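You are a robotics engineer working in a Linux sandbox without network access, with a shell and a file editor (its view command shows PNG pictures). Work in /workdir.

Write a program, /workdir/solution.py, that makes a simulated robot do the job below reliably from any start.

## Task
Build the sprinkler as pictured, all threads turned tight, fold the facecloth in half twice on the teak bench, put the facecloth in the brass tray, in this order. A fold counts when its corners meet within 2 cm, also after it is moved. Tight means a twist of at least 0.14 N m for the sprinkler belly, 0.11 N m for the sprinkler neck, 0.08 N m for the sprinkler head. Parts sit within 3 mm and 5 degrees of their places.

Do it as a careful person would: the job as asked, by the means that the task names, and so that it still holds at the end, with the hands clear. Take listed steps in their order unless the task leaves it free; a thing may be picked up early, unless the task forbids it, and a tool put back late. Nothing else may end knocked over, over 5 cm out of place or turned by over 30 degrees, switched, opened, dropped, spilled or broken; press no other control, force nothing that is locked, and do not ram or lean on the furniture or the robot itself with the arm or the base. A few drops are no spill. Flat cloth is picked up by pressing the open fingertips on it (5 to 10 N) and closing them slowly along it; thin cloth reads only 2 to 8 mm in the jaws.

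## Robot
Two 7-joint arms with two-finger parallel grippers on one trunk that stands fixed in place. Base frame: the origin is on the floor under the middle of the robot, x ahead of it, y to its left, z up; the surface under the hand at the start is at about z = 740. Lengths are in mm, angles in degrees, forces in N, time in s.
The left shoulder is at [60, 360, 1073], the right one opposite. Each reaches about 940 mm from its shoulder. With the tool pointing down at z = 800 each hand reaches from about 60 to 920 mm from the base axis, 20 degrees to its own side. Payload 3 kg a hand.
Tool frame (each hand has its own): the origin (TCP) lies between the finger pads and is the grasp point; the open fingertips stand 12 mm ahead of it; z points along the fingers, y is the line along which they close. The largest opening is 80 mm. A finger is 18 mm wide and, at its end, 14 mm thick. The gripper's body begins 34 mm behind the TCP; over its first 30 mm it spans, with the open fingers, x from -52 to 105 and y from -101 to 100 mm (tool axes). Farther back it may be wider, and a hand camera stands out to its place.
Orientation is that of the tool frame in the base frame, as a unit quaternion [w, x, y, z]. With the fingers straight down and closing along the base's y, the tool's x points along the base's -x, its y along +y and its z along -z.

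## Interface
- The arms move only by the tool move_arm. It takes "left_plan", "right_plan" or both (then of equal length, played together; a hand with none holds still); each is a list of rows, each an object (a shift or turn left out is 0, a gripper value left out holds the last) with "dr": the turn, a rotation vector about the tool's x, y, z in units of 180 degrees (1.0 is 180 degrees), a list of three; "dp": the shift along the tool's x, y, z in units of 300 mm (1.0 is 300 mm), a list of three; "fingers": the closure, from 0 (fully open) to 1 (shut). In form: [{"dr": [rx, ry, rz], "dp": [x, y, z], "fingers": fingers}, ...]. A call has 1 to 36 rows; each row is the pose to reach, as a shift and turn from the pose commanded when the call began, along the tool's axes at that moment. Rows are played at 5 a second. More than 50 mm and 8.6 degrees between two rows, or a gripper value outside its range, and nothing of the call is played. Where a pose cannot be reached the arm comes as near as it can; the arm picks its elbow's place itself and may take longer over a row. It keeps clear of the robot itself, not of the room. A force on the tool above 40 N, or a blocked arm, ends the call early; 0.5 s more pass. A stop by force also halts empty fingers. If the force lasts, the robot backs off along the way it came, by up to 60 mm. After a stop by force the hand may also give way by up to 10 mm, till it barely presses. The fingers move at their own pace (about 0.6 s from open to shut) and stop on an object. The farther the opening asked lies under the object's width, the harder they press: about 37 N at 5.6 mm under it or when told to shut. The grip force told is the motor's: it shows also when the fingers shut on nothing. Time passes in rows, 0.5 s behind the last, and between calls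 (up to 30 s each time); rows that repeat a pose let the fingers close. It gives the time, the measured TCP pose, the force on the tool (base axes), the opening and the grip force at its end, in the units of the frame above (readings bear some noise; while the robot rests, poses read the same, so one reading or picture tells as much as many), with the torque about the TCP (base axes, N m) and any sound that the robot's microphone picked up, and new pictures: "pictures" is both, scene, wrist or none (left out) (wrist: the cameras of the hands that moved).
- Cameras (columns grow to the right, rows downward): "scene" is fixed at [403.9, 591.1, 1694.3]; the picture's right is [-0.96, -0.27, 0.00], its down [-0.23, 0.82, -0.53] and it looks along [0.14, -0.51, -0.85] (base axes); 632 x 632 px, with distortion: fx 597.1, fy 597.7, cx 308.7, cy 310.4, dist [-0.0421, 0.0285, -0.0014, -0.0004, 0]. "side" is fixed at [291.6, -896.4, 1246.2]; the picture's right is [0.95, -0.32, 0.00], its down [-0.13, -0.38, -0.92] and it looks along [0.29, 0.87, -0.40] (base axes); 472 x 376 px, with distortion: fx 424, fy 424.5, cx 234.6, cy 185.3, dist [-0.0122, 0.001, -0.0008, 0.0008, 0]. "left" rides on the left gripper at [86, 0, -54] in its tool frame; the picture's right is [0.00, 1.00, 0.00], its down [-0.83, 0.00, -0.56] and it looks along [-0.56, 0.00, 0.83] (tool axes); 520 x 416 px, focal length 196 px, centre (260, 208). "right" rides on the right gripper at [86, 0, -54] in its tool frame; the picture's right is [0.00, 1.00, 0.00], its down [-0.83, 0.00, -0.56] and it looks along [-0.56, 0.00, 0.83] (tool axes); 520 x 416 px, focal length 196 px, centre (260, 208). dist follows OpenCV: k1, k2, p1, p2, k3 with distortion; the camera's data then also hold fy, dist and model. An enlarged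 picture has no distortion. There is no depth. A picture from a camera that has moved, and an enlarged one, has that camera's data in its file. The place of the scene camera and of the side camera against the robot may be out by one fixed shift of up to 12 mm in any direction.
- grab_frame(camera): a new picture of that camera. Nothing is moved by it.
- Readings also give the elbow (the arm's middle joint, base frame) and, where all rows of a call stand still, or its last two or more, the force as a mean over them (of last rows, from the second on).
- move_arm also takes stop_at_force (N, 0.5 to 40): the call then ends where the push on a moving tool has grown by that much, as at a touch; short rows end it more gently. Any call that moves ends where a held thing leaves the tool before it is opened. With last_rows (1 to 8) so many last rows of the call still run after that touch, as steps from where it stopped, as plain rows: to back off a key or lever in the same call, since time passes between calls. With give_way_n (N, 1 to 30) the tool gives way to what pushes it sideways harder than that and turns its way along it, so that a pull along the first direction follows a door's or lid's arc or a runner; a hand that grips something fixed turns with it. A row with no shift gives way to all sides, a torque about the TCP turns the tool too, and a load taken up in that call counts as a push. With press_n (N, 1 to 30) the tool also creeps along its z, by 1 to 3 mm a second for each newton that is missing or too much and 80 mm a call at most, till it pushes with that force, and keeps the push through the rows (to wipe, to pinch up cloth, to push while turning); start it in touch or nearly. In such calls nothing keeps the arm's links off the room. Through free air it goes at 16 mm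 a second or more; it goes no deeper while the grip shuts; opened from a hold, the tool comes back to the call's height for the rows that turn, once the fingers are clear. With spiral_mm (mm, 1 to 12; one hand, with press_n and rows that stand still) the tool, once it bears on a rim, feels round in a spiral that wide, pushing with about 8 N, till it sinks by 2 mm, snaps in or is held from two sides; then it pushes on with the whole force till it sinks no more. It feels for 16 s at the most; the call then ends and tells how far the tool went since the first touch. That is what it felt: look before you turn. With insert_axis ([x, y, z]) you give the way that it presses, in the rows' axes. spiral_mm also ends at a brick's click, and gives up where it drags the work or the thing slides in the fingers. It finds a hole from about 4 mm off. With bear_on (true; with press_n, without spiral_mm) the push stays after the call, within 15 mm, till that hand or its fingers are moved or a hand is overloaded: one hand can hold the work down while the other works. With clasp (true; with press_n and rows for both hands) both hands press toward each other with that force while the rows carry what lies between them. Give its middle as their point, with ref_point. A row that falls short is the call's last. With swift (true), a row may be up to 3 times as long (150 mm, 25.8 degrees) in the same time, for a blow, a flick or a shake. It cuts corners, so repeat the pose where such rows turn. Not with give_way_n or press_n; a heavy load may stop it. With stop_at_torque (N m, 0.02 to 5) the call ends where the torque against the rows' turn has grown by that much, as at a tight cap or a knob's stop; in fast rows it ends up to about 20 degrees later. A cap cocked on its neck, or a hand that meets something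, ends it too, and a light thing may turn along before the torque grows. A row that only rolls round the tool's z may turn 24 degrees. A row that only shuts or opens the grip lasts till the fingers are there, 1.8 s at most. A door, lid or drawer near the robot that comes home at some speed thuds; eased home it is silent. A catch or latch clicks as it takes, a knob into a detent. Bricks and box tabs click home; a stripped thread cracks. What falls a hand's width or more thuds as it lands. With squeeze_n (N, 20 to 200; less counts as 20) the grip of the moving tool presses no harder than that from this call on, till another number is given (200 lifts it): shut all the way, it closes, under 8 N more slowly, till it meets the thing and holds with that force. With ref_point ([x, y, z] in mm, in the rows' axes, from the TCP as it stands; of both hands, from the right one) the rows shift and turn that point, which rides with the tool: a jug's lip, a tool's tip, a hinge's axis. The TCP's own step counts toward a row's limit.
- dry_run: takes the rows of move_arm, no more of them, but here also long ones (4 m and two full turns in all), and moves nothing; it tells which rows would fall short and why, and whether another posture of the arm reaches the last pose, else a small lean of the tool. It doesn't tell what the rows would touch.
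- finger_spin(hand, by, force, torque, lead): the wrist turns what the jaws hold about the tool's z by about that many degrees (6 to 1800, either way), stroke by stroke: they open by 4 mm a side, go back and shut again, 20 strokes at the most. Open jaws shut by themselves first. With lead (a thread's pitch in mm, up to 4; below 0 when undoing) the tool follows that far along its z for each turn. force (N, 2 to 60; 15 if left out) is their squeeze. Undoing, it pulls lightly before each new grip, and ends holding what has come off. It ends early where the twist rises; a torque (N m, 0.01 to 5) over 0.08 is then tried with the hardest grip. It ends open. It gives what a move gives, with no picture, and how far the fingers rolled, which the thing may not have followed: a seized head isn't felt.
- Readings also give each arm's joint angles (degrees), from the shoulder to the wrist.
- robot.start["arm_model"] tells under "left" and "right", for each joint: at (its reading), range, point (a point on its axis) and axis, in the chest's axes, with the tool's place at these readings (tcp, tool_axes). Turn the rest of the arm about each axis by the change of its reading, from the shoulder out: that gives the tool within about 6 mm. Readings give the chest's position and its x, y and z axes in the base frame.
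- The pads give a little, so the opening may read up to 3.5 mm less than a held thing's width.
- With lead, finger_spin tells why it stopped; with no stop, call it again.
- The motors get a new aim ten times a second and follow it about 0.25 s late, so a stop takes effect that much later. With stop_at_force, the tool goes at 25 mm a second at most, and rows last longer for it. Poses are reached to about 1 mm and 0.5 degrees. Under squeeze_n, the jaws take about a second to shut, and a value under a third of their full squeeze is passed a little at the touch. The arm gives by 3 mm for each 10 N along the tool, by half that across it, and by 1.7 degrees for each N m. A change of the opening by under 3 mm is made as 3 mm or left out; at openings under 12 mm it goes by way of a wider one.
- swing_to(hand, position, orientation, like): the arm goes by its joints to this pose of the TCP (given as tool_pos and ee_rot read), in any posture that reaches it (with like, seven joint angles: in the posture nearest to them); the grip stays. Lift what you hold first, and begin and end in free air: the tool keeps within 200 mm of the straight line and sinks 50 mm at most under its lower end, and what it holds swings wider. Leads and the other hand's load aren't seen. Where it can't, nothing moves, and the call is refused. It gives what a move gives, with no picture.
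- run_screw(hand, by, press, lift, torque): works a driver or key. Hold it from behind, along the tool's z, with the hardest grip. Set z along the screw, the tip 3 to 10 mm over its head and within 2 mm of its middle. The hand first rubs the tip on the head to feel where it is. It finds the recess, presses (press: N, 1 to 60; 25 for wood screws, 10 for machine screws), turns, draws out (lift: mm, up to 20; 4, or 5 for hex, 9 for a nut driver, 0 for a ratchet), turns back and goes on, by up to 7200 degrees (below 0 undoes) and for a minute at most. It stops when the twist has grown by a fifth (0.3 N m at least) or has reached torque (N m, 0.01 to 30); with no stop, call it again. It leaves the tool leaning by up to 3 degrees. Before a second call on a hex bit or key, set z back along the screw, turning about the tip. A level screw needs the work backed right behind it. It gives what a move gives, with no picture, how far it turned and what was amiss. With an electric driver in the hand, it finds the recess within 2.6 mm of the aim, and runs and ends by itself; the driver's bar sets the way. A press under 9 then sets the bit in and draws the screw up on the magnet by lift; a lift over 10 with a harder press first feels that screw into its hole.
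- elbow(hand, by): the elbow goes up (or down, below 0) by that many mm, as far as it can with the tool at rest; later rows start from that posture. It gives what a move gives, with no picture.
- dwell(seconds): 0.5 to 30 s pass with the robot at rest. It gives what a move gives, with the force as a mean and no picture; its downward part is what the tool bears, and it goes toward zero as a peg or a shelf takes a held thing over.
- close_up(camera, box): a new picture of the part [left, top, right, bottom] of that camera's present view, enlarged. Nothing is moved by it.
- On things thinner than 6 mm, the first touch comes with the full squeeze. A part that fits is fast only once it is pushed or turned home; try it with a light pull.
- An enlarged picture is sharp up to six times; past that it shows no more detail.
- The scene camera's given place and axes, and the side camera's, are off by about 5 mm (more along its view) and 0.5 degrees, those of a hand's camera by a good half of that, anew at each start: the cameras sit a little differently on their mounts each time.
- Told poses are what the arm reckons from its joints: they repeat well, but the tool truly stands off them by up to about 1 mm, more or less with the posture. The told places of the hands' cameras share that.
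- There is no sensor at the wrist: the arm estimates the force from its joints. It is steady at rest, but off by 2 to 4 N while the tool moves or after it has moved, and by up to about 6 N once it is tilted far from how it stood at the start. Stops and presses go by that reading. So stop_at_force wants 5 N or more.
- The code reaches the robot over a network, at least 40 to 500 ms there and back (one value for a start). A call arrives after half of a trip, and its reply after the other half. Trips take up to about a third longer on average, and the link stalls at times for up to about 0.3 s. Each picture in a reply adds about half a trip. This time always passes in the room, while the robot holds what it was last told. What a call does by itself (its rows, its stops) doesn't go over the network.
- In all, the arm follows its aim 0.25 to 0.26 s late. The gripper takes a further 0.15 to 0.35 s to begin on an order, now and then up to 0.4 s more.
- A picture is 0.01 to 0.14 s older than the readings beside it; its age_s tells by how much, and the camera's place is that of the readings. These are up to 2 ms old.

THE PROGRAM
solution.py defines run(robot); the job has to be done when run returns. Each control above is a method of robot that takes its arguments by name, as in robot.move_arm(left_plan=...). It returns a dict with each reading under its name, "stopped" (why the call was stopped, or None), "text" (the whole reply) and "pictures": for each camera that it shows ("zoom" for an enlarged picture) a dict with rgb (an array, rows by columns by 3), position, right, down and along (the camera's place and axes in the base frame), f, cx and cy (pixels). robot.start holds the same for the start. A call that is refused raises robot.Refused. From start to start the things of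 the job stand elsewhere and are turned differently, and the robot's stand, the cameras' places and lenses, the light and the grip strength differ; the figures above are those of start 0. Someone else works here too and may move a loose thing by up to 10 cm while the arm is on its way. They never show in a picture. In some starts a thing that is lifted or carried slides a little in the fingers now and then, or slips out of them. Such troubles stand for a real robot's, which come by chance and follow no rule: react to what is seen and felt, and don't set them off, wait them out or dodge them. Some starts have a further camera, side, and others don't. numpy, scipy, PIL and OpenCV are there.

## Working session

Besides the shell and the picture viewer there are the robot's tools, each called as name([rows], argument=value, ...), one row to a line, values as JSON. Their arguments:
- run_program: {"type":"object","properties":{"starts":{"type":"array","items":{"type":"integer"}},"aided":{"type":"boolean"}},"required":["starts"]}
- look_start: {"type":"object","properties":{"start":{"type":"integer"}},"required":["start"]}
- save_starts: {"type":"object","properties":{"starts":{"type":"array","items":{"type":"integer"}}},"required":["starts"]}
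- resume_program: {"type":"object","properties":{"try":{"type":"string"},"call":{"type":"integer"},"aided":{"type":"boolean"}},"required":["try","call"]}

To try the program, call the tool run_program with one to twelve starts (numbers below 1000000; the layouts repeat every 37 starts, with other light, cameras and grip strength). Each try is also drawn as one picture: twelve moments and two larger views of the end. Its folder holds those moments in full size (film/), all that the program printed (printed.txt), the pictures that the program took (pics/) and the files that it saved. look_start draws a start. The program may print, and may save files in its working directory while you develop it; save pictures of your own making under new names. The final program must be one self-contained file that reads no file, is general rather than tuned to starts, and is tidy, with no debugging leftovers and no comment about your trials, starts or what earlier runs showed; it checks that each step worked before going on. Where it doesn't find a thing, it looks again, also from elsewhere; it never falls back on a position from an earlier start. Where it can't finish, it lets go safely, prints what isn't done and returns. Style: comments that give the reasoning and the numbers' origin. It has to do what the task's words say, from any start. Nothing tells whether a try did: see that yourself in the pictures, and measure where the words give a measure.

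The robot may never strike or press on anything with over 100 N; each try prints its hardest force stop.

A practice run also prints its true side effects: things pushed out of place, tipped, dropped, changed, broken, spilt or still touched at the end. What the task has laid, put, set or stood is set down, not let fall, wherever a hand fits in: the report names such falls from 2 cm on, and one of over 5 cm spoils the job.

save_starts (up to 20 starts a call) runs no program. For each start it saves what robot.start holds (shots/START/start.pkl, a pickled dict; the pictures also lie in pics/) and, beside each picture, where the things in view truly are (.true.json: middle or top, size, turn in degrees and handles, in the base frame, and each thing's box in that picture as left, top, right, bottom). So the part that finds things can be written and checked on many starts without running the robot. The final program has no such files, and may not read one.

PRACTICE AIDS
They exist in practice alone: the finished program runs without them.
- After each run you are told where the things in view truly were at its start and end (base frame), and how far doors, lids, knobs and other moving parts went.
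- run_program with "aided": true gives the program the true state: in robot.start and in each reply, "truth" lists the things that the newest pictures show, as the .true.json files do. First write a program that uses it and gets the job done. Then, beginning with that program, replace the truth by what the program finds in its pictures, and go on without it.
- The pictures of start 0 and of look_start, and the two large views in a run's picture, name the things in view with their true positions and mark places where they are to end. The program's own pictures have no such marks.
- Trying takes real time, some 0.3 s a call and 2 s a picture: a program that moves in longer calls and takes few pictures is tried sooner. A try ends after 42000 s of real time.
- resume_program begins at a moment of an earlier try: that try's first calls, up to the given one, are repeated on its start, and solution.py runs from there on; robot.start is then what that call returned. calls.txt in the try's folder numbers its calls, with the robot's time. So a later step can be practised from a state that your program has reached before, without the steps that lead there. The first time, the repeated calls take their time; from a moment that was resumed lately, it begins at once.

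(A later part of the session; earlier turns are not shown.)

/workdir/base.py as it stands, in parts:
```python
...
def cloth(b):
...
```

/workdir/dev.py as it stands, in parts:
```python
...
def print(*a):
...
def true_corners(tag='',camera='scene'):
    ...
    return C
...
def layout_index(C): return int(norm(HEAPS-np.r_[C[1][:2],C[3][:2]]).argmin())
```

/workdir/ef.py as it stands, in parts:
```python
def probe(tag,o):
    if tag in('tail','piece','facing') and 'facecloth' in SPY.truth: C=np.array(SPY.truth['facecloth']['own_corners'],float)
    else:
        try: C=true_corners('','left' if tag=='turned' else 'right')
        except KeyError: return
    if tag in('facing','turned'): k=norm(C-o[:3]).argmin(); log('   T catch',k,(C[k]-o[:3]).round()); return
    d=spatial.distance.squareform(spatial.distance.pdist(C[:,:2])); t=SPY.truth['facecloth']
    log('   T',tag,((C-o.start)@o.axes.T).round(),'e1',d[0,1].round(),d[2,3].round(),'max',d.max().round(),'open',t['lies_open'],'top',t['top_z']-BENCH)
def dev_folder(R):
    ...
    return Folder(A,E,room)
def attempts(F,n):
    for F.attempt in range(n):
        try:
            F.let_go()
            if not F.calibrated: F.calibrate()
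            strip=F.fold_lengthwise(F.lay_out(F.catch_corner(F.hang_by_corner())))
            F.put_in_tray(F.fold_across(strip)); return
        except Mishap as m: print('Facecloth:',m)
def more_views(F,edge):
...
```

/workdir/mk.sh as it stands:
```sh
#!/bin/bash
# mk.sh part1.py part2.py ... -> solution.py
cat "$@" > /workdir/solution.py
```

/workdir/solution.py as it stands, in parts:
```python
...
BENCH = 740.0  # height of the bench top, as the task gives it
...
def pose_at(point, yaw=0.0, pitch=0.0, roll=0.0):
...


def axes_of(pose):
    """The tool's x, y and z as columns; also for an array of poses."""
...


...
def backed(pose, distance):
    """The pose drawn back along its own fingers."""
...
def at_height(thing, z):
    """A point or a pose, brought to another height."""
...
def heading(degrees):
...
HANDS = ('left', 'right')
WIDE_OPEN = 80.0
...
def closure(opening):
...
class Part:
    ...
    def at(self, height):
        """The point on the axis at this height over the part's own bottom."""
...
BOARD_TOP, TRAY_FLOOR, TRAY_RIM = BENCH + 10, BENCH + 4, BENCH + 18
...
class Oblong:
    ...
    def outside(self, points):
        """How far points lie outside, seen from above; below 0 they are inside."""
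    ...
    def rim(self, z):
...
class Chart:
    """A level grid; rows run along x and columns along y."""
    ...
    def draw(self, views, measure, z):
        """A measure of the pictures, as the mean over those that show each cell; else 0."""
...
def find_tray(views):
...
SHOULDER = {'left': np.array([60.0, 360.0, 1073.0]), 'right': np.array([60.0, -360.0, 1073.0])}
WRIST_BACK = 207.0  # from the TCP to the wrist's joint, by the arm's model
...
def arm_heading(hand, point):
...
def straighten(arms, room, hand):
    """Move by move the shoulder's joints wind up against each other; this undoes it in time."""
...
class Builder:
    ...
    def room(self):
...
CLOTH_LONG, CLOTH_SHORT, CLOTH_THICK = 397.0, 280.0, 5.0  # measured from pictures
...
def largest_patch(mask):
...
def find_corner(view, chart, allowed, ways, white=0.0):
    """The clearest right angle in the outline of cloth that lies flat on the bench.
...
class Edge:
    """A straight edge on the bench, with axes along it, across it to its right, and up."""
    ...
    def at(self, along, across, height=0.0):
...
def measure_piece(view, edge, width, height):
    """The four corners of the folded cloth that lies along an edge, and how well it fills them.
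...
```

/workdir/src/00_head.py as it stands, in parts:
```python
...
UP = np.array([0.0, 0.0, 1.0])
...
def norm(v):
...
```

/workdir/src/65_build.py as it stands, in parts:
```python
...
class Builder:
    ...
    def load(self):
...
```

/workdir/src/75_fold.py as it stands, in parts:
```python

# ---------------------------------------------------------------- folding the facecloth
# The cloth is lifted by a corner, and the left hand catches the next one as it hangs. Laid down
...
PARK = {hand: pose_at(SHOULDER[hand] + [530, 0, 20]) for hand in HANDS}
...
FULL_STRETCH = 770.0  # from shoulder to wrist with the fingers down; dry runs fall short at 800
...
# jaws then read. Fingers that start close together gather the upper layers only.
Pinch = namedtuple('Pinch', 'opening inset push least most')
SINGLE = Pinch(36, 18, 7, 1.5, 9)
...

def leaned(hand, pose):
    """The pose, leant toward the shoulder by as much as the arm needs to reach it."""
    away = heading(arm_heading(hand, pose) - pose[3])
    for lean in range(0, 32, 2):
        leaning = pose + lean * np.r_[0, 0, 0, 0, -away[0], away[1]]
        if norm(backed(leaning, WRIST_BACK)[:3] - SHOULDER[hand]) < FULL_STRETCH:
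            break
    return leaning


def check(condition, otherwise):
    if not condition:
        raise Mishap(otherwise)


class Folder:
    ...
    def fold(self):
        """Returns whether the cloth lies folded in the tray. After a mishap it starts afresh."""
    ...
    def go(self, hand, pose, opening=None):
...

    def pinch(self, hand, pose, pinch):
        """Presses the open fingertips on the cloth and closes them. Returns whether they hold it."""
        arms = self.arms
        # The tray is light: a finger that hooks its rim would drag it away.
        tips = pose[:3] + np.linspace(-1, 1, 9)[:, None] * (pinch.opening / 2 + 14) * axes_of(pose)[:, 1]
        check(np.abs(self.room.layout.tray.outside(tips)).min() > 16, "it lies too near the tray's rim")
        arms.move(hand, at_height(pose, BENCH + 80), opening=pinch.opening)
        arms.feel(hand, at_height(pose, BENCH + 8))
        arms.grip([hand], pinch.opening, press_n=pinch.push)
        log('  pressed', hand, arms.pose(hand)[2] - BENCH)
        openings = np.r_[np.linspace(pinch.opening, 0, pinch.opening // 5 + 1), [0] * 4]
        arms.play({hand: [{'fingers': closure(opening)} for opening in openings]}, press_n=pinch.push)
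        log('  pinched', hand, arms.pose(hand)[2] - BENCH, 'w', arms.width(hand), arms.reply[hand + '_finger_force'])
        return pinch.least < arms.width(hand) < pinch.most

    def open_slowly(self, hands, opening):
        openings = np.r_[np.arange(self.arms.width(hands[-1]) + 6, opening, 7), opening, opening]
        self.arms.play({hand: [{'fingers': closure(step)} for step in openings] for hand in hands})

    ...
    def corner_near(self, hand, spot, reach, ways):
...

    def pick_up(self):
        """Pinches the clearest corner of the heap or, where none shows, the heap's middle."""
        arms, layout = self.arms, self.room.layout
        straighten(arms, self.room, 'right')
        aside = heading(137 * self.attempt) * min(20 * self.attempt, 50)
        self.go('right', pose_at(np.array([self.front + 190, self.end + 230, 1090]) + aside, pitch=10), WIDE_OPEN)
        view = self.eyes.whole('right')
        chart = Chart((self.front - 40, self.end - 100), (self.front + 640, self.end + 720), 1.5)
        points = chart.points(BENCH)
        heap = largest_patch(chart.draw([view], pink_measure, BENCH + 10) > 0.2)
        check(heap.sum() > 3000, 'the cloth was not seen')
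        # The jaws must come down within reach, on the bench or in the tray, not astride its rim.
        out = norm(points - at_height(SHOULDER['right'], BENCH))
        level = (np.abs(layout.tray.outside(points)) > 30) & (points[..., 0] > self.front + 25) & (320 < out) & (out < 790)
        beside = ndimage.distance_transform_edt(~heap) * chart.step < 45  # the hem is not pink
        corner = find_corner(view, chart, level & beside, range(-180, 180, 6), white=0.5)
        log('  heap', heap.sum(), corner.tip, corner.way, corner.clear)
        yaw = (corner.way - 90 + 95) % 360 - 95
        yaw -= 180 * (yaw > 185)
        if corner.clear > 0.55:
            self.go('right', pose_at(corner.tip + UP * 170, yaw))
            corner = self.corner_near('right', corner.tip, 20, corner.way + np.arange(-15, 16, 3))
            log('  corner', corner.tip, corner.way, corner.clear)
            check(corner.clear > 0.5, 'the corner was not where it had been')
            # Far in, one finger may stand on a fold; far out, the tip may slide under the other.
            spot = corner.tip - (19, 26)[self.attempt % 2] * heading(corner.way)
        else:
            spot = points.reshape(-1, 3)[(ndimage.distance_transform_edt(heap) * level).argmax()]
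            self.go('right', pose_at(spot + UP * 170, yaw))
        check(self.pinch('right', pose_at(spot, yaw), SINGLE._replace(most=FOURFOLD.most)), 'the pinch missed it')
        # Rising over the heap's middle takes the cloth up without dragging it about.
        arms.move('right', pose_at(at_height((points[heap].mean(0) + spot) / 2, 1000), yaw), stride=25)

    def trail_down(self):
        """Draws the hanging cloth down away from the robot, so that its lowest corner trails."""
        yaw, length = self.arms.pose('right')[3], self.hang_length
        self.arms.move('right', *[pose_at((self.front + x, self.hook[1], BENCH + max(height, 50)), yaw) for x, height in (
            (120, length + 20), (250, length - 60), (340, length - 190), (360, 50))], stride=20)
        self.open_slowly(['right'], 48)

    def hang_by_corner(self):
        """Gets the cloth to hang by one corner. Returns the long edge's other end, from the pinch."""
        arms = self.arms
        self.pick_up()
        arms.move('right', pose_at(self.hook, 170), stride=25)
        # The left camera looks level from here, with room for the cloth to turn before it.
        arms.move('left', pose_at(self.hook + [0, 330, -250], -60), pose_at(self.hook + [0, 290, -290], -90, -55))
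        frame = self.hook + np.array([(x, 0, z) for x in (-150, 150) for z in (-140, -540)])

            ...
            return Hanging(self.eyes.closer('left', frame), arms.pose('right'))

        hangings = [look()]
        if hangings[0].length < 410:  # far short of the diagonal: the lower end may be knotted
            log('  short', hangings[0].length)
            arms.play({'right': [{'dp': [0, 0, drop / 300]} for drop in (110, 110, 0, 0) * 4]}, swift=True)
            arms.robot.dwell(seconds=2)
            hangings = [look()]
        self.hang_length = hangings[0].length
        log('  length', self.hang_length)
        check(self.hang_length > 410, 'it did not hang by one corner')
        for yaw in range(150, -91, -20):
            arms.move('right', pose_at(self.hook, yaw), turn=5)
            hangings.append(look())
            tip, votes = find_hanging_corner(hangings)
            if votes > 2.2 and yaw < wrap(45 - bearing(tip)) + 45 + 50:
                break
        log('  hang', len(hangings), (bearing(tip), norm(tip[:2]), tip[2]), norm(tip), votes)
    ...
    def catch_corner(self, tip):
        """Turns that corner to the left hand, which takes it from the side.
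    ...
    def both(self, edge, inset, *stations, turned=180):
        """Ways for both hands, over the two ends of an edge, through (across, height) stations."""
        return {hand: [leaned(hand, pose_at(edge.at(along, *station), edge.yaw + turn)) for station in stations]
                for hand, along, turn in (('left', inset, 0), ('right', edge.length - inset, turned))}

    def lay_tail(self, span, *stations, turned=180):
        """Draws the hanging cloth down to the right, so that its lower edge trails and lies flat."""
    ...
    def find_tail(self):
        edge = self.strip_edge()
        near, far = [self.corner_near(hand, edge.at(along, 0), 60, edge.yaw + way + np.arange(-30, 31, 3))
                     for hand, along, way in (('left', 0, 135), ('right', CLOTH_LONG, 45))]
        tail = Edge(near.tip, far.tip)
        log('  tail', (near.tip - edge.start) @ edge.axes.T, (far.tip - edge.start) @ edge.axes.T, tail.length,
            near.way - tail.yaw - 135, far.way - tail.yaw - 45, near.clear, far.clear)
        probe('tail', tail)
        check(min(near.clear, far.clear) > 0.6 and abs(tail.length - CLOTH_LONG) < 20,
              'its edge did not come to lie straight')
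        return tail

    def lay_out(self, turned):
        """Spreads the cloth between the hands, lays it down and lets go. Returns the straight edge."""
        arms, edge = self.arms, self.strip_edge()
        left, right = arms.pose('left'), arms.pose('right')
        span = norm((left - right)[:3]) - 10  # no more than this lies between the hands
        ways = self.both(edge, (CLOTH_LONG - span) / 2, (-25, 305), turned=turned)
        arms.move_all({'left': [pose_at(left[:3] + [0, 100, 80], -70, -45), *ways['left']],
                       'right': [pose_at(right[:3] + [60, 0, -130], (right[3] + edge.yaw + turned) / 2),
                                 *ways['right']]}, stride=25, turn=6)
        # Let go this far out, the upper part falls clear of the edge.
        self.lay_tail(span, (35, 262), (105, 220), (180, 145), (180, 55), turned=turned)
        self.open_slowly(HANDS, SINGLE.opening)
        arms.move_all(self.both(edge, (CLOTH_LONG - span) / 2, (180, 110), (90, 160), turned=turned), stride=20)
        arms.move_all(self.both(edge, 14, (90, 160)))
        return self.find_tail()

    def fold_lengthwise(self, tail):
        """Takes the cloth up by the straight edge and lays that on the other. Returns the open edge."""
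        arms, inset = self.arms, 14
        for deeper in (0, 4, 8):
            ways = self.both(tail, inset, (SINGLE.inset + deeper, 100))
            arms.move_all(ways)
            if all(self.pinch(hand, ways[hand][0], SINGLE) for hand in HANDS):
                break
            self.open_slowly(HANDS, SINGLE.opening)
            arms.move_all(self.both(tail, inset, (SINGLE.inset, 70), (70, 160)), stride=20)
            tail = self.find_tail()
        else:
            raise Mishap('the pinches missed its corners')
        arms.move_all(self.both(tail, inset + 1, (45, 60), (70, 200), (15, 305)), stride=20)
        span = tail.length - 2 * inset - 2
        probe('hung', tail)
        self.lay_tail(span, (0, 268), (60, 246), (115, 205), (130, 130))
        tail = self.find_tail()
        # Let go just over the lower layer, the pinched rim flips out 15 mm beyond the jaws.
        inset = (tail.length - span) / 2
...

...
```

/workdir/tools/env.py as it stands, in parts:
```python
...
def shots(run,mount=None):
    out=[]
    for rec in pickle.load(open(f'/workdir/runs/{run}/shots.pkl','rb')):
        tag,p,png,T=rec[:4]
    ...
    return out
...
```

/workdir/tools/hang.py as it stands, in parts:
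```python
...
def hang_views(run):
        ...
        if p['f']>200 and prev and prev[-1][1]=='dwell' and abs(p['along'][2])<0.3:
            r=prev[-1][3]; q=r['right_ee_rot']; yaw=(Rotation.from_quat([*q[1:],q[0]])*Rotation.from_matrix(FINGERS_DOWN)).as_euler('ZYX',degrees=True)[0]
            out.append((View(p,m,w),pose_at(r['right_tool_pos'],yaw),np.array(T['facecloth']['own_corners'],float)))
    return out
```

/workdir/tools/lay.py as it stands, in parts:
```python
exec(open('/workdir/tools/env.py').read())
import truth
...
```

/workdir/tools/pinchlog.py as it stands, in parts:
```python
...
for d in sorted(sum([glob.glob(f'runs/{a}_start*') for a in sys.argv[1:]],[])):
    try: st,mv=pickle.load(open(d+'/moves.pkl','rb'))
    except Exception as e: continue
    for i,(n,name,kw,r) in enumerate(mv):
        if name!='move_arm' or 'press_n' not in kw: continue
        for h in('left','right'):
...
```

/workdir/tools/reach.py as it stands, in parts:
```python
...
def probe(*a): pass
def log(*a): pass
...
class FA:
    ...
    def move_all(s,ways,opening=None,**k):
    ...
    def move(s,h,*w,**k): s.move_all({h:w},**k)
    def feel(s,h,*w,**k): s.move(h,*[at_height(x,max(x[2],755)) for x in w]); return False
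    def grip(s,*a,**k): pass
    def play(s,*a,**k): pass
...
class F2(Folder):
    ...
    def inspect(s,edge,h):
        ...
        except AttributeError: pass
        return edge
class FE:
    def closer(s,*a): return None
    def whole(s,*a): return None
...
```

```bash
cd /workdir
cat > /tmp/a.py <<'EOF'
exec(open('/workdir/tools/env.py').read())
out=[]
for d in sorted(glob.glob('runs/03[0234]_start*')):
    st,mv=pickle.load(open(d+'/moves.pkl','rb')); sh=pickle.load(open(d+'/shots.pkl','rb'))
    for i,(n,name,kw,r) in enumerate(mv):
        p=kw.get('right_plan')
        if name=='move_arm' and 'press_n' in kw and p and len(p)>6 and p[-1].get('fingers',0)>0.99:
            b=mv[i-1][3]; q=b['right_ee_rot']; y=Rotation.from_quat([*q[1:],q[0]]).as_matrix()[:,1]; x=np.cross(y,UP)
            C=np.array([s for s in sh if s[0]<n and 'facecloth' in s[2]][-1][2]['facecloth']['own_corners'],float)
            e=C-b['right_tool_pos']; k=norm(e[:,:2]).argmin(); a=e[k]@y
            out.append((abs(a),'%s in %.1f side %.1f z %.1f>%.1f w %.1f'%(d[5:].replace('start',''),abs(a),e[k]@x*np.sign(a),b['right_tool_pos'][2]-740,r['right_tool_pos'][2]-740,r['right_grip_width']))); break
out.sort()
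for k in range(0,len(out),2): print('   |   '.join(o[1] for o in out[k:k+2]))
EOF
python3 /tmp/a.py; for s in 28 3 16 34; do echo "== $s"; grep -vE " V |mount|pressed" runs/034_start$s/log.txt | cut -c6-120 | tr -s ' ' | head -34; done
```

```text
033_25 in 0.4 side -19.6 z 20.2>18.7 w 3.6   |   033_34 in 4.6 side -22.2 z 17.5>16.3 w 3.6
033_28 in 4.9 side -26.1 z 18.9>18.3 w 0.0   |   033_16 in 7.8 side -21.4 z 20.6>19.2 w 0.7
030_12 in 17.0 side -2.3 z 17.4>16.5 w 5.9   |   030_16 in 17.2 side -3.7 z 17.8>16.8 w 5.3
034_16 in 17.3 side -2.7 z 18.4>17.0 w 0.0   |   034_28 in 17.6 side -4.6 z 17.2>16.4 w 4.4
030_3 in 17.8 side -4.5 z 18.0>17.6 w 6.2   |   030_28 in 17.9 side -2.4 z 16.9>16.4 w 3.4
034_25 in 18.0 side -3.2 z 18.0>16.8 w 0.0   |   034_4 in 18.1 side -3.2 z 17.6>16.1 w 0.0
032_28 in 18.1 side -2.1 z 16.9>16.2 w 6.3   |   032_12 in 18.2 side -1.5 z 17.4>16.6 w 7.5
032_25 in 18.3 side -3.4 z 17.7>16.5 w 0.0   |   032_16 in 18.3 side -2.5 z 17.6>16.8 w 6.8
034_35 in 18.3 side -2.9 z 17.7>16.4 w 2.4   |   032_34 in 18.3 side -2.8 z 16.0>15.6 w 6.6
030_23 in 18.3 side -1.4 z 17.4>16.9 w 4.1   |   032_3 in 18.4 side -3.8 z 17.9>17.6 w 6.5
032_5 in 18.4 side -3.0 z 16.2>15.6 w 7.3   |   034_5 in 18.5 side -2.8 z 16.1>15.7 w 6.2
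032_35 in 18.6 side -2.2 z 17.4>16.2 w 2.9   |   034_34 in 18.6 side -2.6 z 16.1>15.9 w 6.3
034_3 in 18.7 side -3.5 z 17.7>17.7 w 6.8   |   030_5 in 18.8 side -2.3 z 16.4>15.7 w 4.5
030_24 in 18.8 side -2.9 z 17.1>16.4 w 4.0   |   034_24 in 18.9 side -1.4 z 17.2>16.2 w 6.4
030_34 in 19.0 side -1.3 z 15.9>15.8 w 6.6   |   032_23 in 19.0 side -3.0 z 17.8>16.9 w 4.1
034_11 in 19.0 side -3.5 z 18.2>16.8 w 5.5   |   032_11 in 19.3 side -1.7 z 17.7>16.4 w 3.0
030_35 in 19.3 side -3.5 z 17.9>16.8 w 4.6   |   034_10 in 19.9 side -1.4 z 18.7>16.8 w 0.0
030_10 in 20.0 side -1.3 z 18.5>17.0 w 4.8   |   032_24 in 20.0 side -2.7 z 17.5>16.4 w 7.2
032_10 in 20.1 side -1.1 z 18.6>17.1 w 2.6   |   034_23 in 20.7 side -2.8 z 17.2>17.1 w 4.3
033_3 in 25.9 side -4.0 z 21.3>19.0 w 4.7   |   033_4 in 27.8 side -3.1 z 19.9>17.1 w 3.2
033_23 in 27.8 side -2.6 z 20.1>18.1 w 0.0   |   033_35 in 28.0 side -2.5 z 19.2>18.4 w 0.0
033_11 in 28.1 side -0.7 z 19.5>18.2 w 4.9   |   033_5 in 28.4 side -4.0 z 18.0>16.7 w 0.0
033_24 in 28.4 side -1.2 z 19.9>19.6 w 4.0   |   033_10 in 28.7 side -0.9 z 20.7>20.2 w 0.0
030_11 in 153.7 side 81.8 z 12.5>12.5 w 5.5
== 28
#13 heap 11846 [735.5 -376 740] 30 0.94
#15 corner [733.5 -378 740] 30 0.83
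#19 pinched right 16.4 w 4.4 33.9
#24 length 490.5
#39 hang 6 [66 92 -354.2] 366 3.9
#43 facing [-14.4 90.9 -354.2] 1.1
#43 T catch 2 [-4 -3 -1]
#46 caught 2.7
#54 tail [5.1 -21 0] [401.1 -6.3 0] 396.3 2.1 -0.87 0.99 0.97
#54 T tail [[397 2 4] [387 175 24] [6 214 13] [-1 3 4]] e1 174 211 max 445 open 0.87 top 24
#55 PRINT Facecloth: it lies too near the tray's rim
#59 heap 19463 [576.5 -508 740] -66 0.68
#61 corner [562.5 -499.5 740] -66 0.6
#65 pinched right 18 w 4.4 6
#66 ! [stopped in row 3 (right hand): the held thing left the tool; the commanded pose is now the measured one]
#66 PRINT Facecloth: stopped in row 3 (right hand): the held thing left the tool; the commanded pose is now the mea
#70 heap 18931 [474.5 -211 740] 114 0.75
#72 corner [475.5 -213 740] 117 0.98
#76 pinched right 15.8 w 4.4 34.4
#81 length 483
#99 hang 7 [84 74 -362.5] 370 4
#103 facing [-10.3 73.3 -362.5] 1.7
#103 T catch 0 [-2 13 -13]
#106 T catch 0 [11 6 -14]
#109 caught 2.7
#110 ! [left hand out of reach, approached as far as the arm can: row 30 (row 30: the arm would meet the other a
#110 PRINT Facecloth: a pose was out of reach
== 3
#13 heap 12353 [741 -278 740] 60 0.98
#15 corner [740.5 -281.5 740] 57 0.97
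#19 pinched right 17.7 w 6.8 3.4
#24 length 516
#45 hang 8 [105 95 -372.1] 384 2.6
#49 facing [-19.8 92.9 -372.1] 0.53
#49 T catch 2 [-4 -9 3]
#52 caught 2.8
#60 tail [12.9 -30.2 0] [408.3 -4.1 0] 396.2 0.78 -2.2 0.98 0.99
#60 T tail [[397 2 5] [393 201 30] [7 214 14] [-1 4 3]] e1 199 211 max 444 open 0.88 top 30
#61 PRINT Facecloth: it lies too near the tray's rim
#65 heap 19270 [618 -261.5 740] 24 0.67
#67 corner [628 -269.5 740] 24 0.58
#71 pinched right 17.6 w 0 12.7
#71 PRINT Facecloth: the pinch missed it
#75 heap 21015 [621 -261.5 740] 18 0.65
#77 corner [605.5 -254.5 740] 18 0.59
#81 pinched right 17 w 6.8 5.5
#86 short 342
#90 length 334.5
#90 PRINT Facecloth: it did not hang by one corner
== 16
#13 heap 11896 [608 -315.5 740] 48 0.91
#15 corner [606 -317.5 740] 45 0.96
#19 pinched right 17 w 0 21.9
#19 PRINT Facecloth: the pinch missed it
#23 heap 12241 [606.5 -303.5 740] 54 0.92
#25 corner [606 -307 740] 48 0.89
#29 pinched right 18 w 6.6 9
#34 length 448.5
#43 hang 4 [21 80 -383.7] 392 2.3
#43 PRINT Facecloth: no corner stood out to be caught
#50 heap 17074 [701 -417.5 740] -60 0.93
#52 corner [684 -407.5 740] -60 0.23
#52 PRINT Facecloth: the corner was not where it had been
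== 34
#13 heap 10677 [737.5 -325 740] 42 0.95
#15 corner [737 -328.5 740] 39 0.98
#19 pinched right 15.9 w 6.3 6.8
#21 ! [stopped in row 13 (right hand): the held thing left the tool; the commanded pose is now the measured one]
#21 PRINT Facecloth: stopped in row 13 (right hand): the held thing left the tool; the commanded pose is now the me
#25 heap 9876 [605.5 -499 740] -90 0.89
#27 corner [597.5 -493.5 740] -87 0.87
#31 pinched right 23.7 w 0 27.4
#31 PRINT Facecloth: the pinch missed it
#35 heap 5891 [605.5 -511 740] -78 0.9
#37 corner [602 -505.5 740] -81 0.88
#41 ! [stopped in row 6 (right hand): the held thing left the tool; the commanded pose is now the measured one]
#41 pinched right 19.3 w 8.4 1.9
#46 length 538.5
#85 hang 14 [-12 50 -388.8] 392 -8.1
#85 PRINT Facecloth: no corner stood out to be caught
```

```bash
cd /workdir && python3 tools/p.py 6 310 250 034_start4:88~0~2,104~0~1,122~1~1 034_start25:101~0~2,117~0~1,135~1~1 034_start35:87~0~2,102~0~1,120~1~1 034_start11:182~0~2,197~0~1,215~1~1 034_start10:147~0~2,163~0~1,181~1~1
```

```text
(no output)
```

View /workdir/v/a.png

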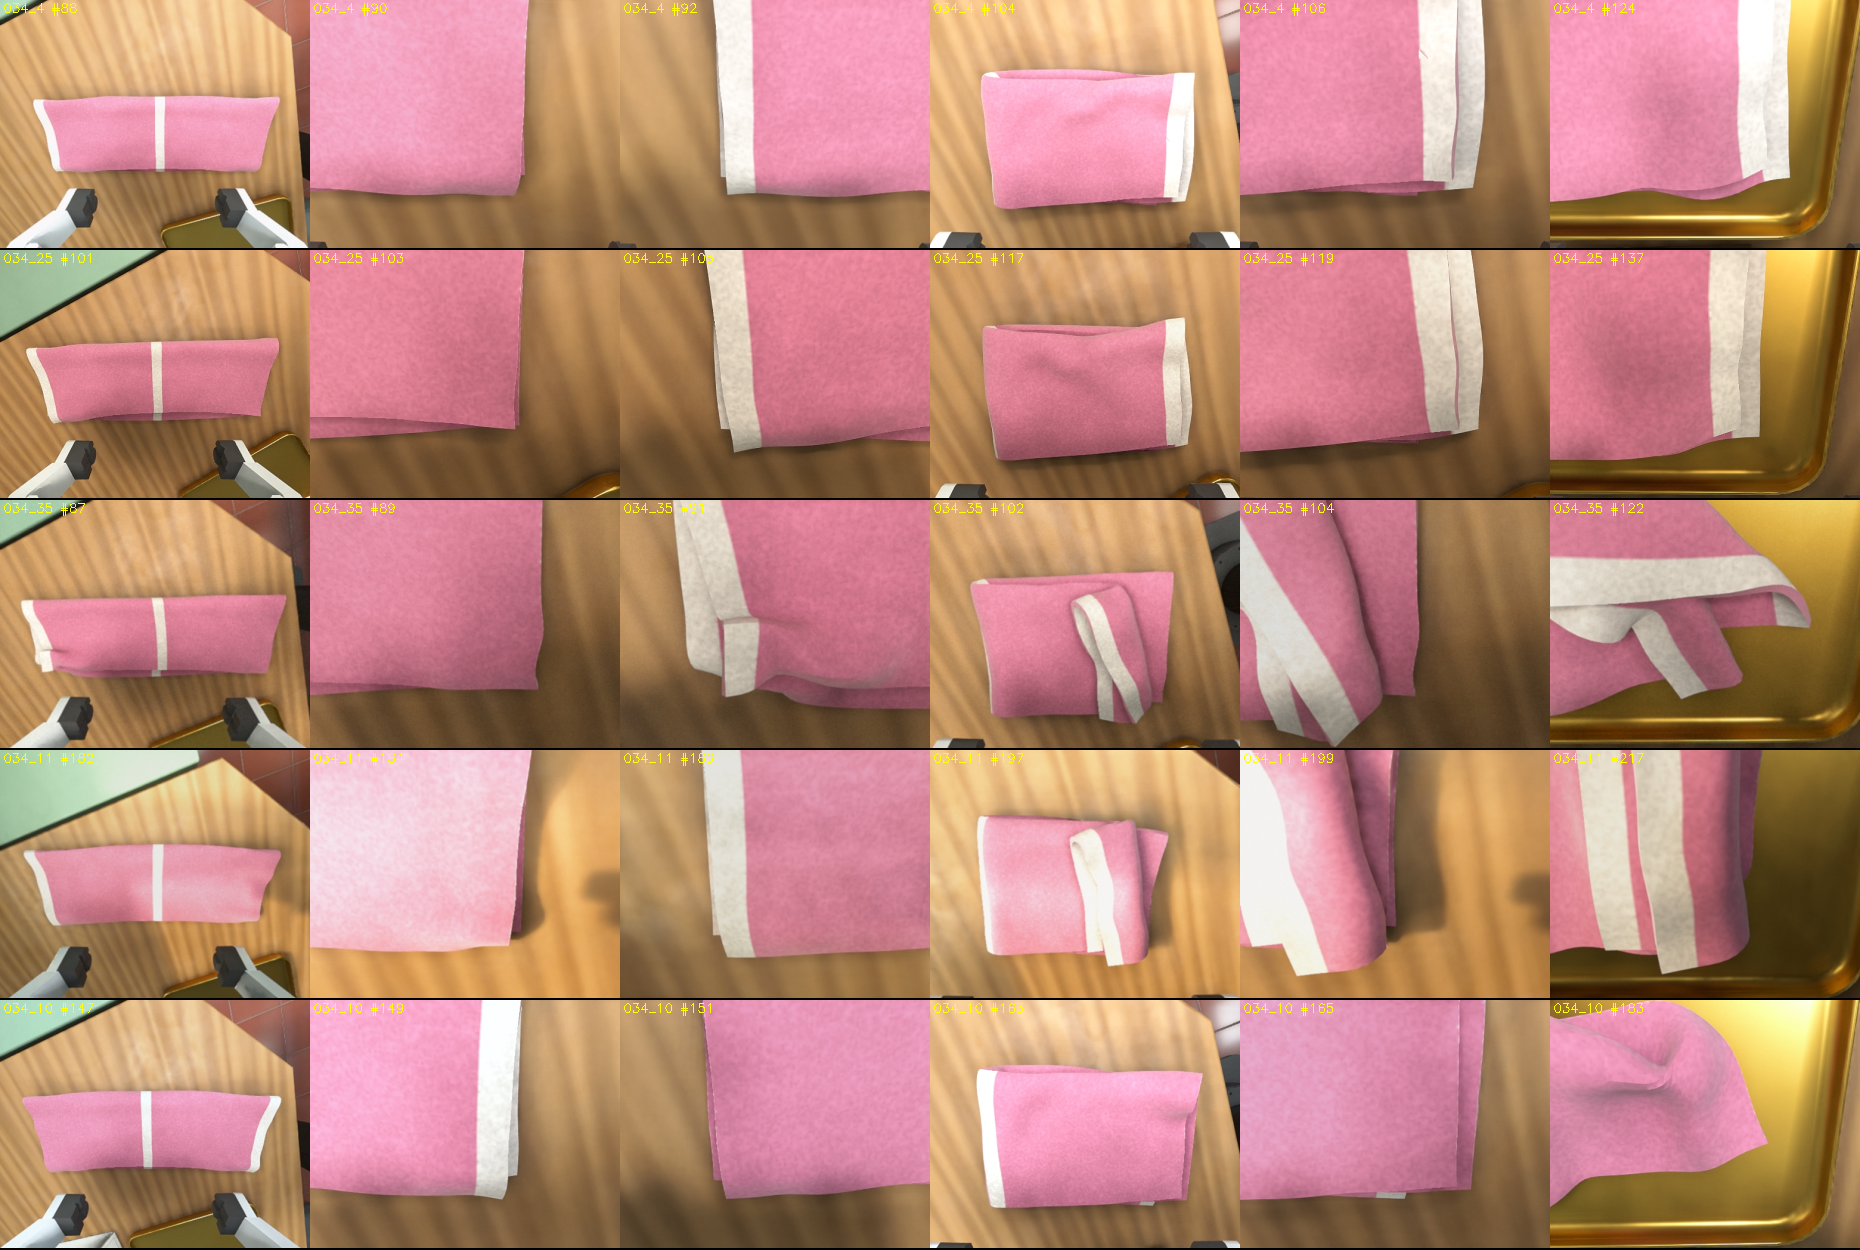

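```bash
cd /workdir && python3 - <<'EOF'
p='src/75_fold.py'; s=open(p).read()
def rep(a,b):
    global s
    assert s.count(a)==1,(s.count(a),a); s=s.replace(a,b)
def between(a,b,new):
    global s
    i=s.index(a); j=s.index(b,i) if b else len(s); s=s[:i]+new+s[j:]
between("Pinch = namedtuple(","\n\ndef leaned",'''Pinch = namedtuple('Pinch', 'opening inset tilt push follow least most')
CORNER = Pinch(36, 19, 6, 7, 0, 1.5, 30)
MIDDLE = Pinch(60, 0, 0, 10, 0, 1.5, 30)
SINGLE = Pinch(36, 18, 0, 7, 0, 1.5, 9)
DOUBLE = Pinch(50, 22, 7, 10, 0, 6.5, 14)
FOURFOLD = Pinch(70, 46, 0, 10, 0, 14, 30)
FOLD1 = dict(beyond=28, height=26, shift=-4)
FOLD2 = dict(across=30, beyond=58, height=36, aside=-9)
CARRY = dict(across=40, above=4)
''')
between("def leaned(","\n\ndef check",'''def leaned(hand, pose, least=0):
    """The pose, leant toward the shoulder by as much as the arm needs to reach it."""
    away = heading(arm_heading(hand, pose) - pose[3])
    for lean in range(least, 32, 2):
        leaning = pose + lean * np.r_[0, 0, 0, 0, -away[0], away[1]]
        if norm(backed(leaning, WRIST_BACK)[:3] - SHOULDER[hand]) < FULL_STRETCH:
            break
    return leaning
''')
between("    def pinch(self","    def open_slowly",'''    def pinch(self, hand, pose, inward, pinch):
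        """Presses the open fingertips on the cloth and closes them. Returns whether they hold it.

        `pose` stands on the cloth's edge; `inward` is the bearing from there into the cloth.
        """
        arms, inward = self.arms, heading(inward)
        side = np.sign(axes_of(pose)[:, 1] @ inward)
        pose = pose + np.r_[pinch.inset * inward, 0, 0, side * pinch.tilt]
        # The tray is light: a finger that hooks its rim would drag it away.
        tips = pose[:3] + np.linspace(-1, 1, 9)[:, None] * (pinch.opening / 2 + 14) * inward
        check(np.abs(self.room.layout.tray.outside(tips)).min() > 12, "it lies too near the tray's rim")
        arms.move(hand, at_height(pose, BENCH + 80), opening=pinch.opening)
        arms.feel(hand, at_height(pose, BENCH + 8))
        arms.grip([hand], pinch.opening, press_n=pinch.push)
        log('  pressed', hand, arms.pose(hand)[2] - BENCH)
        openings = np.r_[np.linspace(pinch.opening, 0, pinch.opening // 5 + 1), [0] * 4]
        way = pinch.follow * inward @ axes_of(pose) / 300
        kept = arms.play({hand: [{'fingers': closure(opening), 'dp': (way * (pinch.opening - opening) / 2).tolist()}
                                 for opening in openings]}, press_n=pinch.push)
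        log('  pinched', hand, arms.pose(hand)[2] - BENCH, 'w', arms.width(hand), arms.reply[hand + '_finger_force'])
        return kept and pinch.least < arms.width(hand) < pinch.most

''')
between("    def pick_up(self","    def trail_down",'''    def pick_up(self):
        """Pinches the clearest corner of the heap or, where none is sure, the heap's middle."""
        arms, layout = self.arms, self.room.layout
        straighten(arms, self.room, 'right')
        aside = heading(137 * self.attempt) * min(15 * self.attempt, 30)
        self.go('right', pose_at(np.array([self.front + 300, self.end + 230, 1100]) + aside, pitch=15), WIDE_OPEN)
        view = self.eyes.whole('right')
        chart = Chart((self.front - 40, self.end - 100), (self.front + 640, self.end + 720), 1.5)
        points = chart.points(BENCH)
        heap = largest_patch(chart.draw([view], pink_measure, BENCH + 10) > 0.2)
        check(heap.sum() > 3000, 'the cloth was not seen')
        # The jaws must come down within reach, on the bench or in the tray, not astride its rim.
        out = norm(points - at_height(SHOULDER['right'], BENCH))
        level = (np.abs(layout.tray.outside(points)) > 30) & (points[..., 0] > self.front + 25) & (320 < out) & (out < 790)
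        beside = ndimage.distance_transform_edt(~heap) * chart.step < 45  # the hem is not pink
        corner = find_corner(view, chart, level & beside, range(-180, 180, 6), white=0.5)
        log('  heap', heap.sum(), corner.tip, corner.way, corner.clear)
        yaw = (corner.way - 90 + 95) % 360 - 95
        yaw -= 180 * (yaw > 185)
        if corner.clear > 0.6:
            self.go('right', pose_at(corner.tip + UP * 170, yaw))
            corner = self.corner_near('right', corner.tip, 20, corner.way + np.arange(-15, 16, 3))
            log('  corner', corner.tip, corner.way, corner.clear)
        spot, pinch = corner.tip, CORNER
        if corner.clear < 0.7:
            spot, pinch = points.reshape(-1, 3)[(ndimage.distance_transform_edt(heap) * level).argmax()], MIDDLE
            self.go('right', pose_at(spot + UP * 170, yaw))
        check(self.pinch('right', pose_at(spot, yaw), corner.way + 180, pinch), 'the pinch missed it')
        # Rising over the heap's middle takes the cloth up without dragging it about.
        arms.move('right', pose_at(at_height((points[heap].mean(0) + spot) / 2, 1000), yaw), stride=25)

''')
between("    def trail_down","    def hang_by_corner",'''    def trail_down(self):
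        """Draws the hanging cloth down away from the robot, so that its lowest corner trails."""
        yaw, length, near = self.arms.pose('right')[3], self.hang_length, max(self.front + 120, 420)
        self.arms.move('right', *[pose_at((near + x, self.hook[1], BENCH + max(height, 50)), yaw) for x, height in (
            (0, length + 20), (130, length - 60), (220, length - 190), (240, 50))], stride=20)
        self.open_slowly(['right'], 48)

''')
rep("self.hang_length = hangings[0].length\n","self.hang_length = min(hangings[0].length, 475)\n")
rep('''        return {hand: [leaned(hand, pose_at(edge.at(along, *station), edge.yaw + turn)) for station in stations]
                for hand, along, turn in (('left', inset, 0), ('right', edge.length - inset, turned))}
''','''        # Held high, the left hand leans back to keep out of the right forearm's way.
        return {hand: [leaned(hand, pose_at(edge.at(along, across, height), edge.yaw + turn), lean * (height > 190))
                       for across, height in stations]
                for hand, along, turn, lean in (('left', inset, 0, 14), ('right', edge.length - inset, turned, 0))}
''')
rep("self.corner_near(hand, edge.at(along, 0), 60, edge.yaw","self.corner_near(hand, edge.at(along + 10, 15), 75, edge.yaw")
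rep("self.lay_tail(span, (35, 262), (105, 220), (180, 145), (180, 55), turned=turned)","self.lay_tail(span, (40, 262), (120, 220), (195, 145), (195, 55), turned=turned)")
rep("(180, 110), (90, 160), turned=turned)","(195, 110), (90, 160), turned=turned)")
rep('''            ways = self.both(tail, inset, (SINGLE.inset + deeper, 100))
            arms.move_all(ways)
            if all(self.pinch(hand, ways[hand][0], SINGLE) for hand in HANDS):
''','''            ways = self.both(tail, inset, (deeper, 100))
            arms.move_all(ways)
            if all(self.pinch(hand, ways[hand][0], tail.yaw - 90, SINGLE) for hand in HANDS):
''')
between("        # Let go just over the lower layer",None,'''        # Let go just over the lower layer, the pinched rim flips out beyond the jaws.
        inset = (tail.length - span) / 2
        so, h = FOLD1['beyond'] + deeper, FOLD1['height']
        aim = Edge(tail.at(FOLD1['shift'], 0), tail.at(tail.length + FOLD1['shift'], 0))
        arms.move_all(self.both(aim, inset, (so + 25, 65), (so, h + 12), (so, h)), stride=10)
        self.open_slowly(HANDS, SINGLE.opening)
        arms.move_all(self.both(aim, inset, (so, 60), (so, 170)), stride=15)
        arms.move('left', pose_at(tail.at(inset, -170, 330), tail.yaw), PARK['left'])
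        corners = self.inspect(tail, 2 * CLOTH_THICK)
        return Edge(tail.at(*corners[0]), tail.at(*corners[1]))

    def inspect(self, edge, height):
        """Looks straight down on the folded cloth. Returns its corners, if the layers match."""
        width = CLOTH_SHORT / 2
        self.arms.move('right', pose_at(edge.at(edge.length / 2, width / 2, 200), edge.yaw + 90, 15), opening=WIDE_OPEN)
        view = self.eyes.closer('right', edge.at([-40, edge.length + 40], [[-40], [width + 40]]).reshape(-1, 3))
        corners, full = measure_piece(view, edge, width, height - CLOTH_THICK / 2)
        log('  piece', corners, full, 'L', corners[[1, 3], 0] - corners[[0, 2], 0], 'W', corners[2:, 1] - corners[:2, 1])
        probe('piece', edge)
        more_views(self, edge)
        return corners

    def fold_across(self, strip):
        """Lays the strip's far end on its near end. Returns the open edge of the pad."""
        arms, yaw, across = self.arms, strip.yaw + 90, FOLD2['across']
        arms.move('right', pose_at(strip.at(strip.length - DOUBLE.inset, across, 150), yaw))
        check(self.pinch('right', pose_at(strip.at(strip.length, across), yaw), strip.yaw + 180, DOUBLE), 'the pinch missed a layer')
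        probe('pinched', strip)
        # The end goes over in an arch, a little lower than would pull at the fold.
        land, aside = FOLD2['beyond'], across + FOLD2['aside']
        arms.move('right', *[pose_at(strip.at(*station), yaw) for station in (
            (strip.length - 55 - 25 * DOUBLE.follow, across, 60), (strip.length / 2, across, 150), (land + 30, aside, 75), (land, aside, FOLD2['height']))], stride=12)
        probe('placed', strip)
        self.open_slowly(['right'], DOUBLE.opening)
        arms.move('right', pose_at(strip.at(land, aside, 120), yaw), stride=12)
        return self.find_pad(Edge(strip.start, strip.at(strip.length / 2, 0)), 0)

    def find_pad(self, edge, floor):
        start = edge.at(*self.inspect(edge, floor + 4 * CLOTH_THICK)[0])
        return Edge(start, start + edge.length * edge.axes[0])

    def put_in_tray(self, pad):
        """Takes the pad by its open end, which keeps the corners together, and lays it in the tray."""
        arms, layout = self.arms, self.room.layout
        straighten(arms, self.room, 'right')
        self.go('right', pose_at(at_height(layout.tray.centre, 1060) + [0, -80, 0], 70))
        layout.tray = find_tray([self.eyes.whole('right')])
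        start = layout.tray.centre + np.array([-pad.length, CLOTH_SHORT / 2]) / 2 @ layout.tray.axes
        self.carry(pad, Edge(start, start + pad.length * layout.tray.axes[0]), TRAY_FLOOR - BENCH)

    def carry(self, pad, place, floor):
        arms, across = self.arms, CARRY['across']
        inset = FOURFOLD.inset + FOURFOLD.follow * FOURFOLD.opening / 2
        self.go('right', pose_at(pad.at(FOURFOLD.inset, across, 150), pad.yaw + 90))
        check(self.pinch('right', pose_at(pad.at(0, across), pad.yaw + 90), pad.yaw, FOURFOLD), 'the pinch missed a layer')
        rest = 27 + floor
        hang = pad.length - FOURFOLD.inset - FOURFOLD.opening / 2 + 35
        arms.move('right', *[pose_at(pad.at(along, across, height), pad.yaw + 90)
                             for along, height in ((inset + 15, 70), (inset + hang - 50, hang + 60))], stride=12)
        probe('lifted', pad)
        inset = pad.length - hang + 15
        arms.move('right', *[pose_at(place.at(along, across, height), place.yaw + 90) for along, height in (
            (pad.length + 10, hang + 60), (pad.length + 10, hang + 15), (pad.length - 50, hang - 25),
            (inset + 25, 65), (inset, rest + CARRY['above']))], stride=12)
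        probe('down', place)
        self.open_slowly(['right'], FOURFOLD.opening)
        arms.move('right', pose_at(place.at(inset, across, 130), place.yaw + 90), stride=12)
        return self.find_pad(place, floor)
''')
open(p,'w').write(s)
p='tools/reach.py'; s=open(p).read()
rep("        return edge\n","        return np.array([(0,0),(edge.length,0)])\n")
open(p,'w').write(s)
p='ef.py'; s=open(p).read()
rep("""            strip=F.fold_lengthwise(F.lay_out(F.catch_corner(F.hang_by_corner())))
            F.put_in_tray(F.fold_across(strip)); return
""","""            strip=F.fold_lengthwise(F.lay_out(F.catch_corner(F.hang_by_corner())))
            rest(F,strip); return
""")
rep("def attempts(F,n):","def attempts(F,n,rest=lambda F,strip:F.put_in_tray(F.fold_across(strip))):")
open(p,'w').write(s)
EOF
python3 tools/reach.py 180 4,12,24,25,28 && python3 tools/reach.py 0 4,12,24,25,28,0,9 | cut -c1-200
cat > e10.py <<'EOF'
STARTS=[28,5,10,11,23,35,25,3,24,9,4,16]
TR=[(Pinch(70,46,0,10,0,3,30),4),(Pinch(60,27,12,10,1,3,30),6),(Pinch(70,46,0,10,0,3,30),16),(Pinch(60,27,12,10,0,3,30),6)]
@guarded
def run(R):
    global DOUBLE
    i=STARTS.index(layout_index(true_corners()))
    if i%2: DOUBLE=DOUBLE._replace(follow=1); FOLD2.update(beyond=43,aside=-4)
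    log('V',FOLD2,DOUBLE)
    def rest(F,strip):
        global FOURFOLD
        pad=F.fold_across(strip)
        for k in range(3):
            FOURFOLD,CARRY['above']=TR[(i//2+k)%4]; log('V',FOURFOLD,CARRY)
            try:
                if k<2: pad=F.carry(pad,pad,0)
                else: F.put_in_tray(pad)
            except Mishap as m: print('carry:',m); return
    attempts(dev_folder(R),3,rest)
EOF
./mk.sh src/*.py dev.py ef.py e10.py && python3 -c "import ast;ast.parse(open('solution.py').read())"
```

```text
4 {'arms': (49, 'lay_tail', 351, -341, 974, 698, -467, 974)}
12 {}
24 {}
25 {'arms': (49, 'lay_tail', 351, -327, 974, 698, -453, 974)}
28 {'arms': (47, 'lay_tail', 436, -341, 960, 783, -468, 960)}
4 {'unwound': (0, 'put_in_tray', 590, 360, 1093, 590, -360, 1093)}
12 {'unwound': (0, 'put_in_tray', 590, 360, 1093, 590, -360, 1093)}
24 {'arms': (40, 'lay_tail', 436, -327, 960, 783, -453, 960)}
25 {'unwound': (0, 'put_in_tray', 590, 360, 1093, 590, -360, 1093)}
28 {'arms': (33, 'lay_tail', 436, -341, 960, 783, -468, 960)}
0 {'unwound': (0, 'put_in_tray', 590, 360, 1093, 590, -360, 1093)}
9 {}
```

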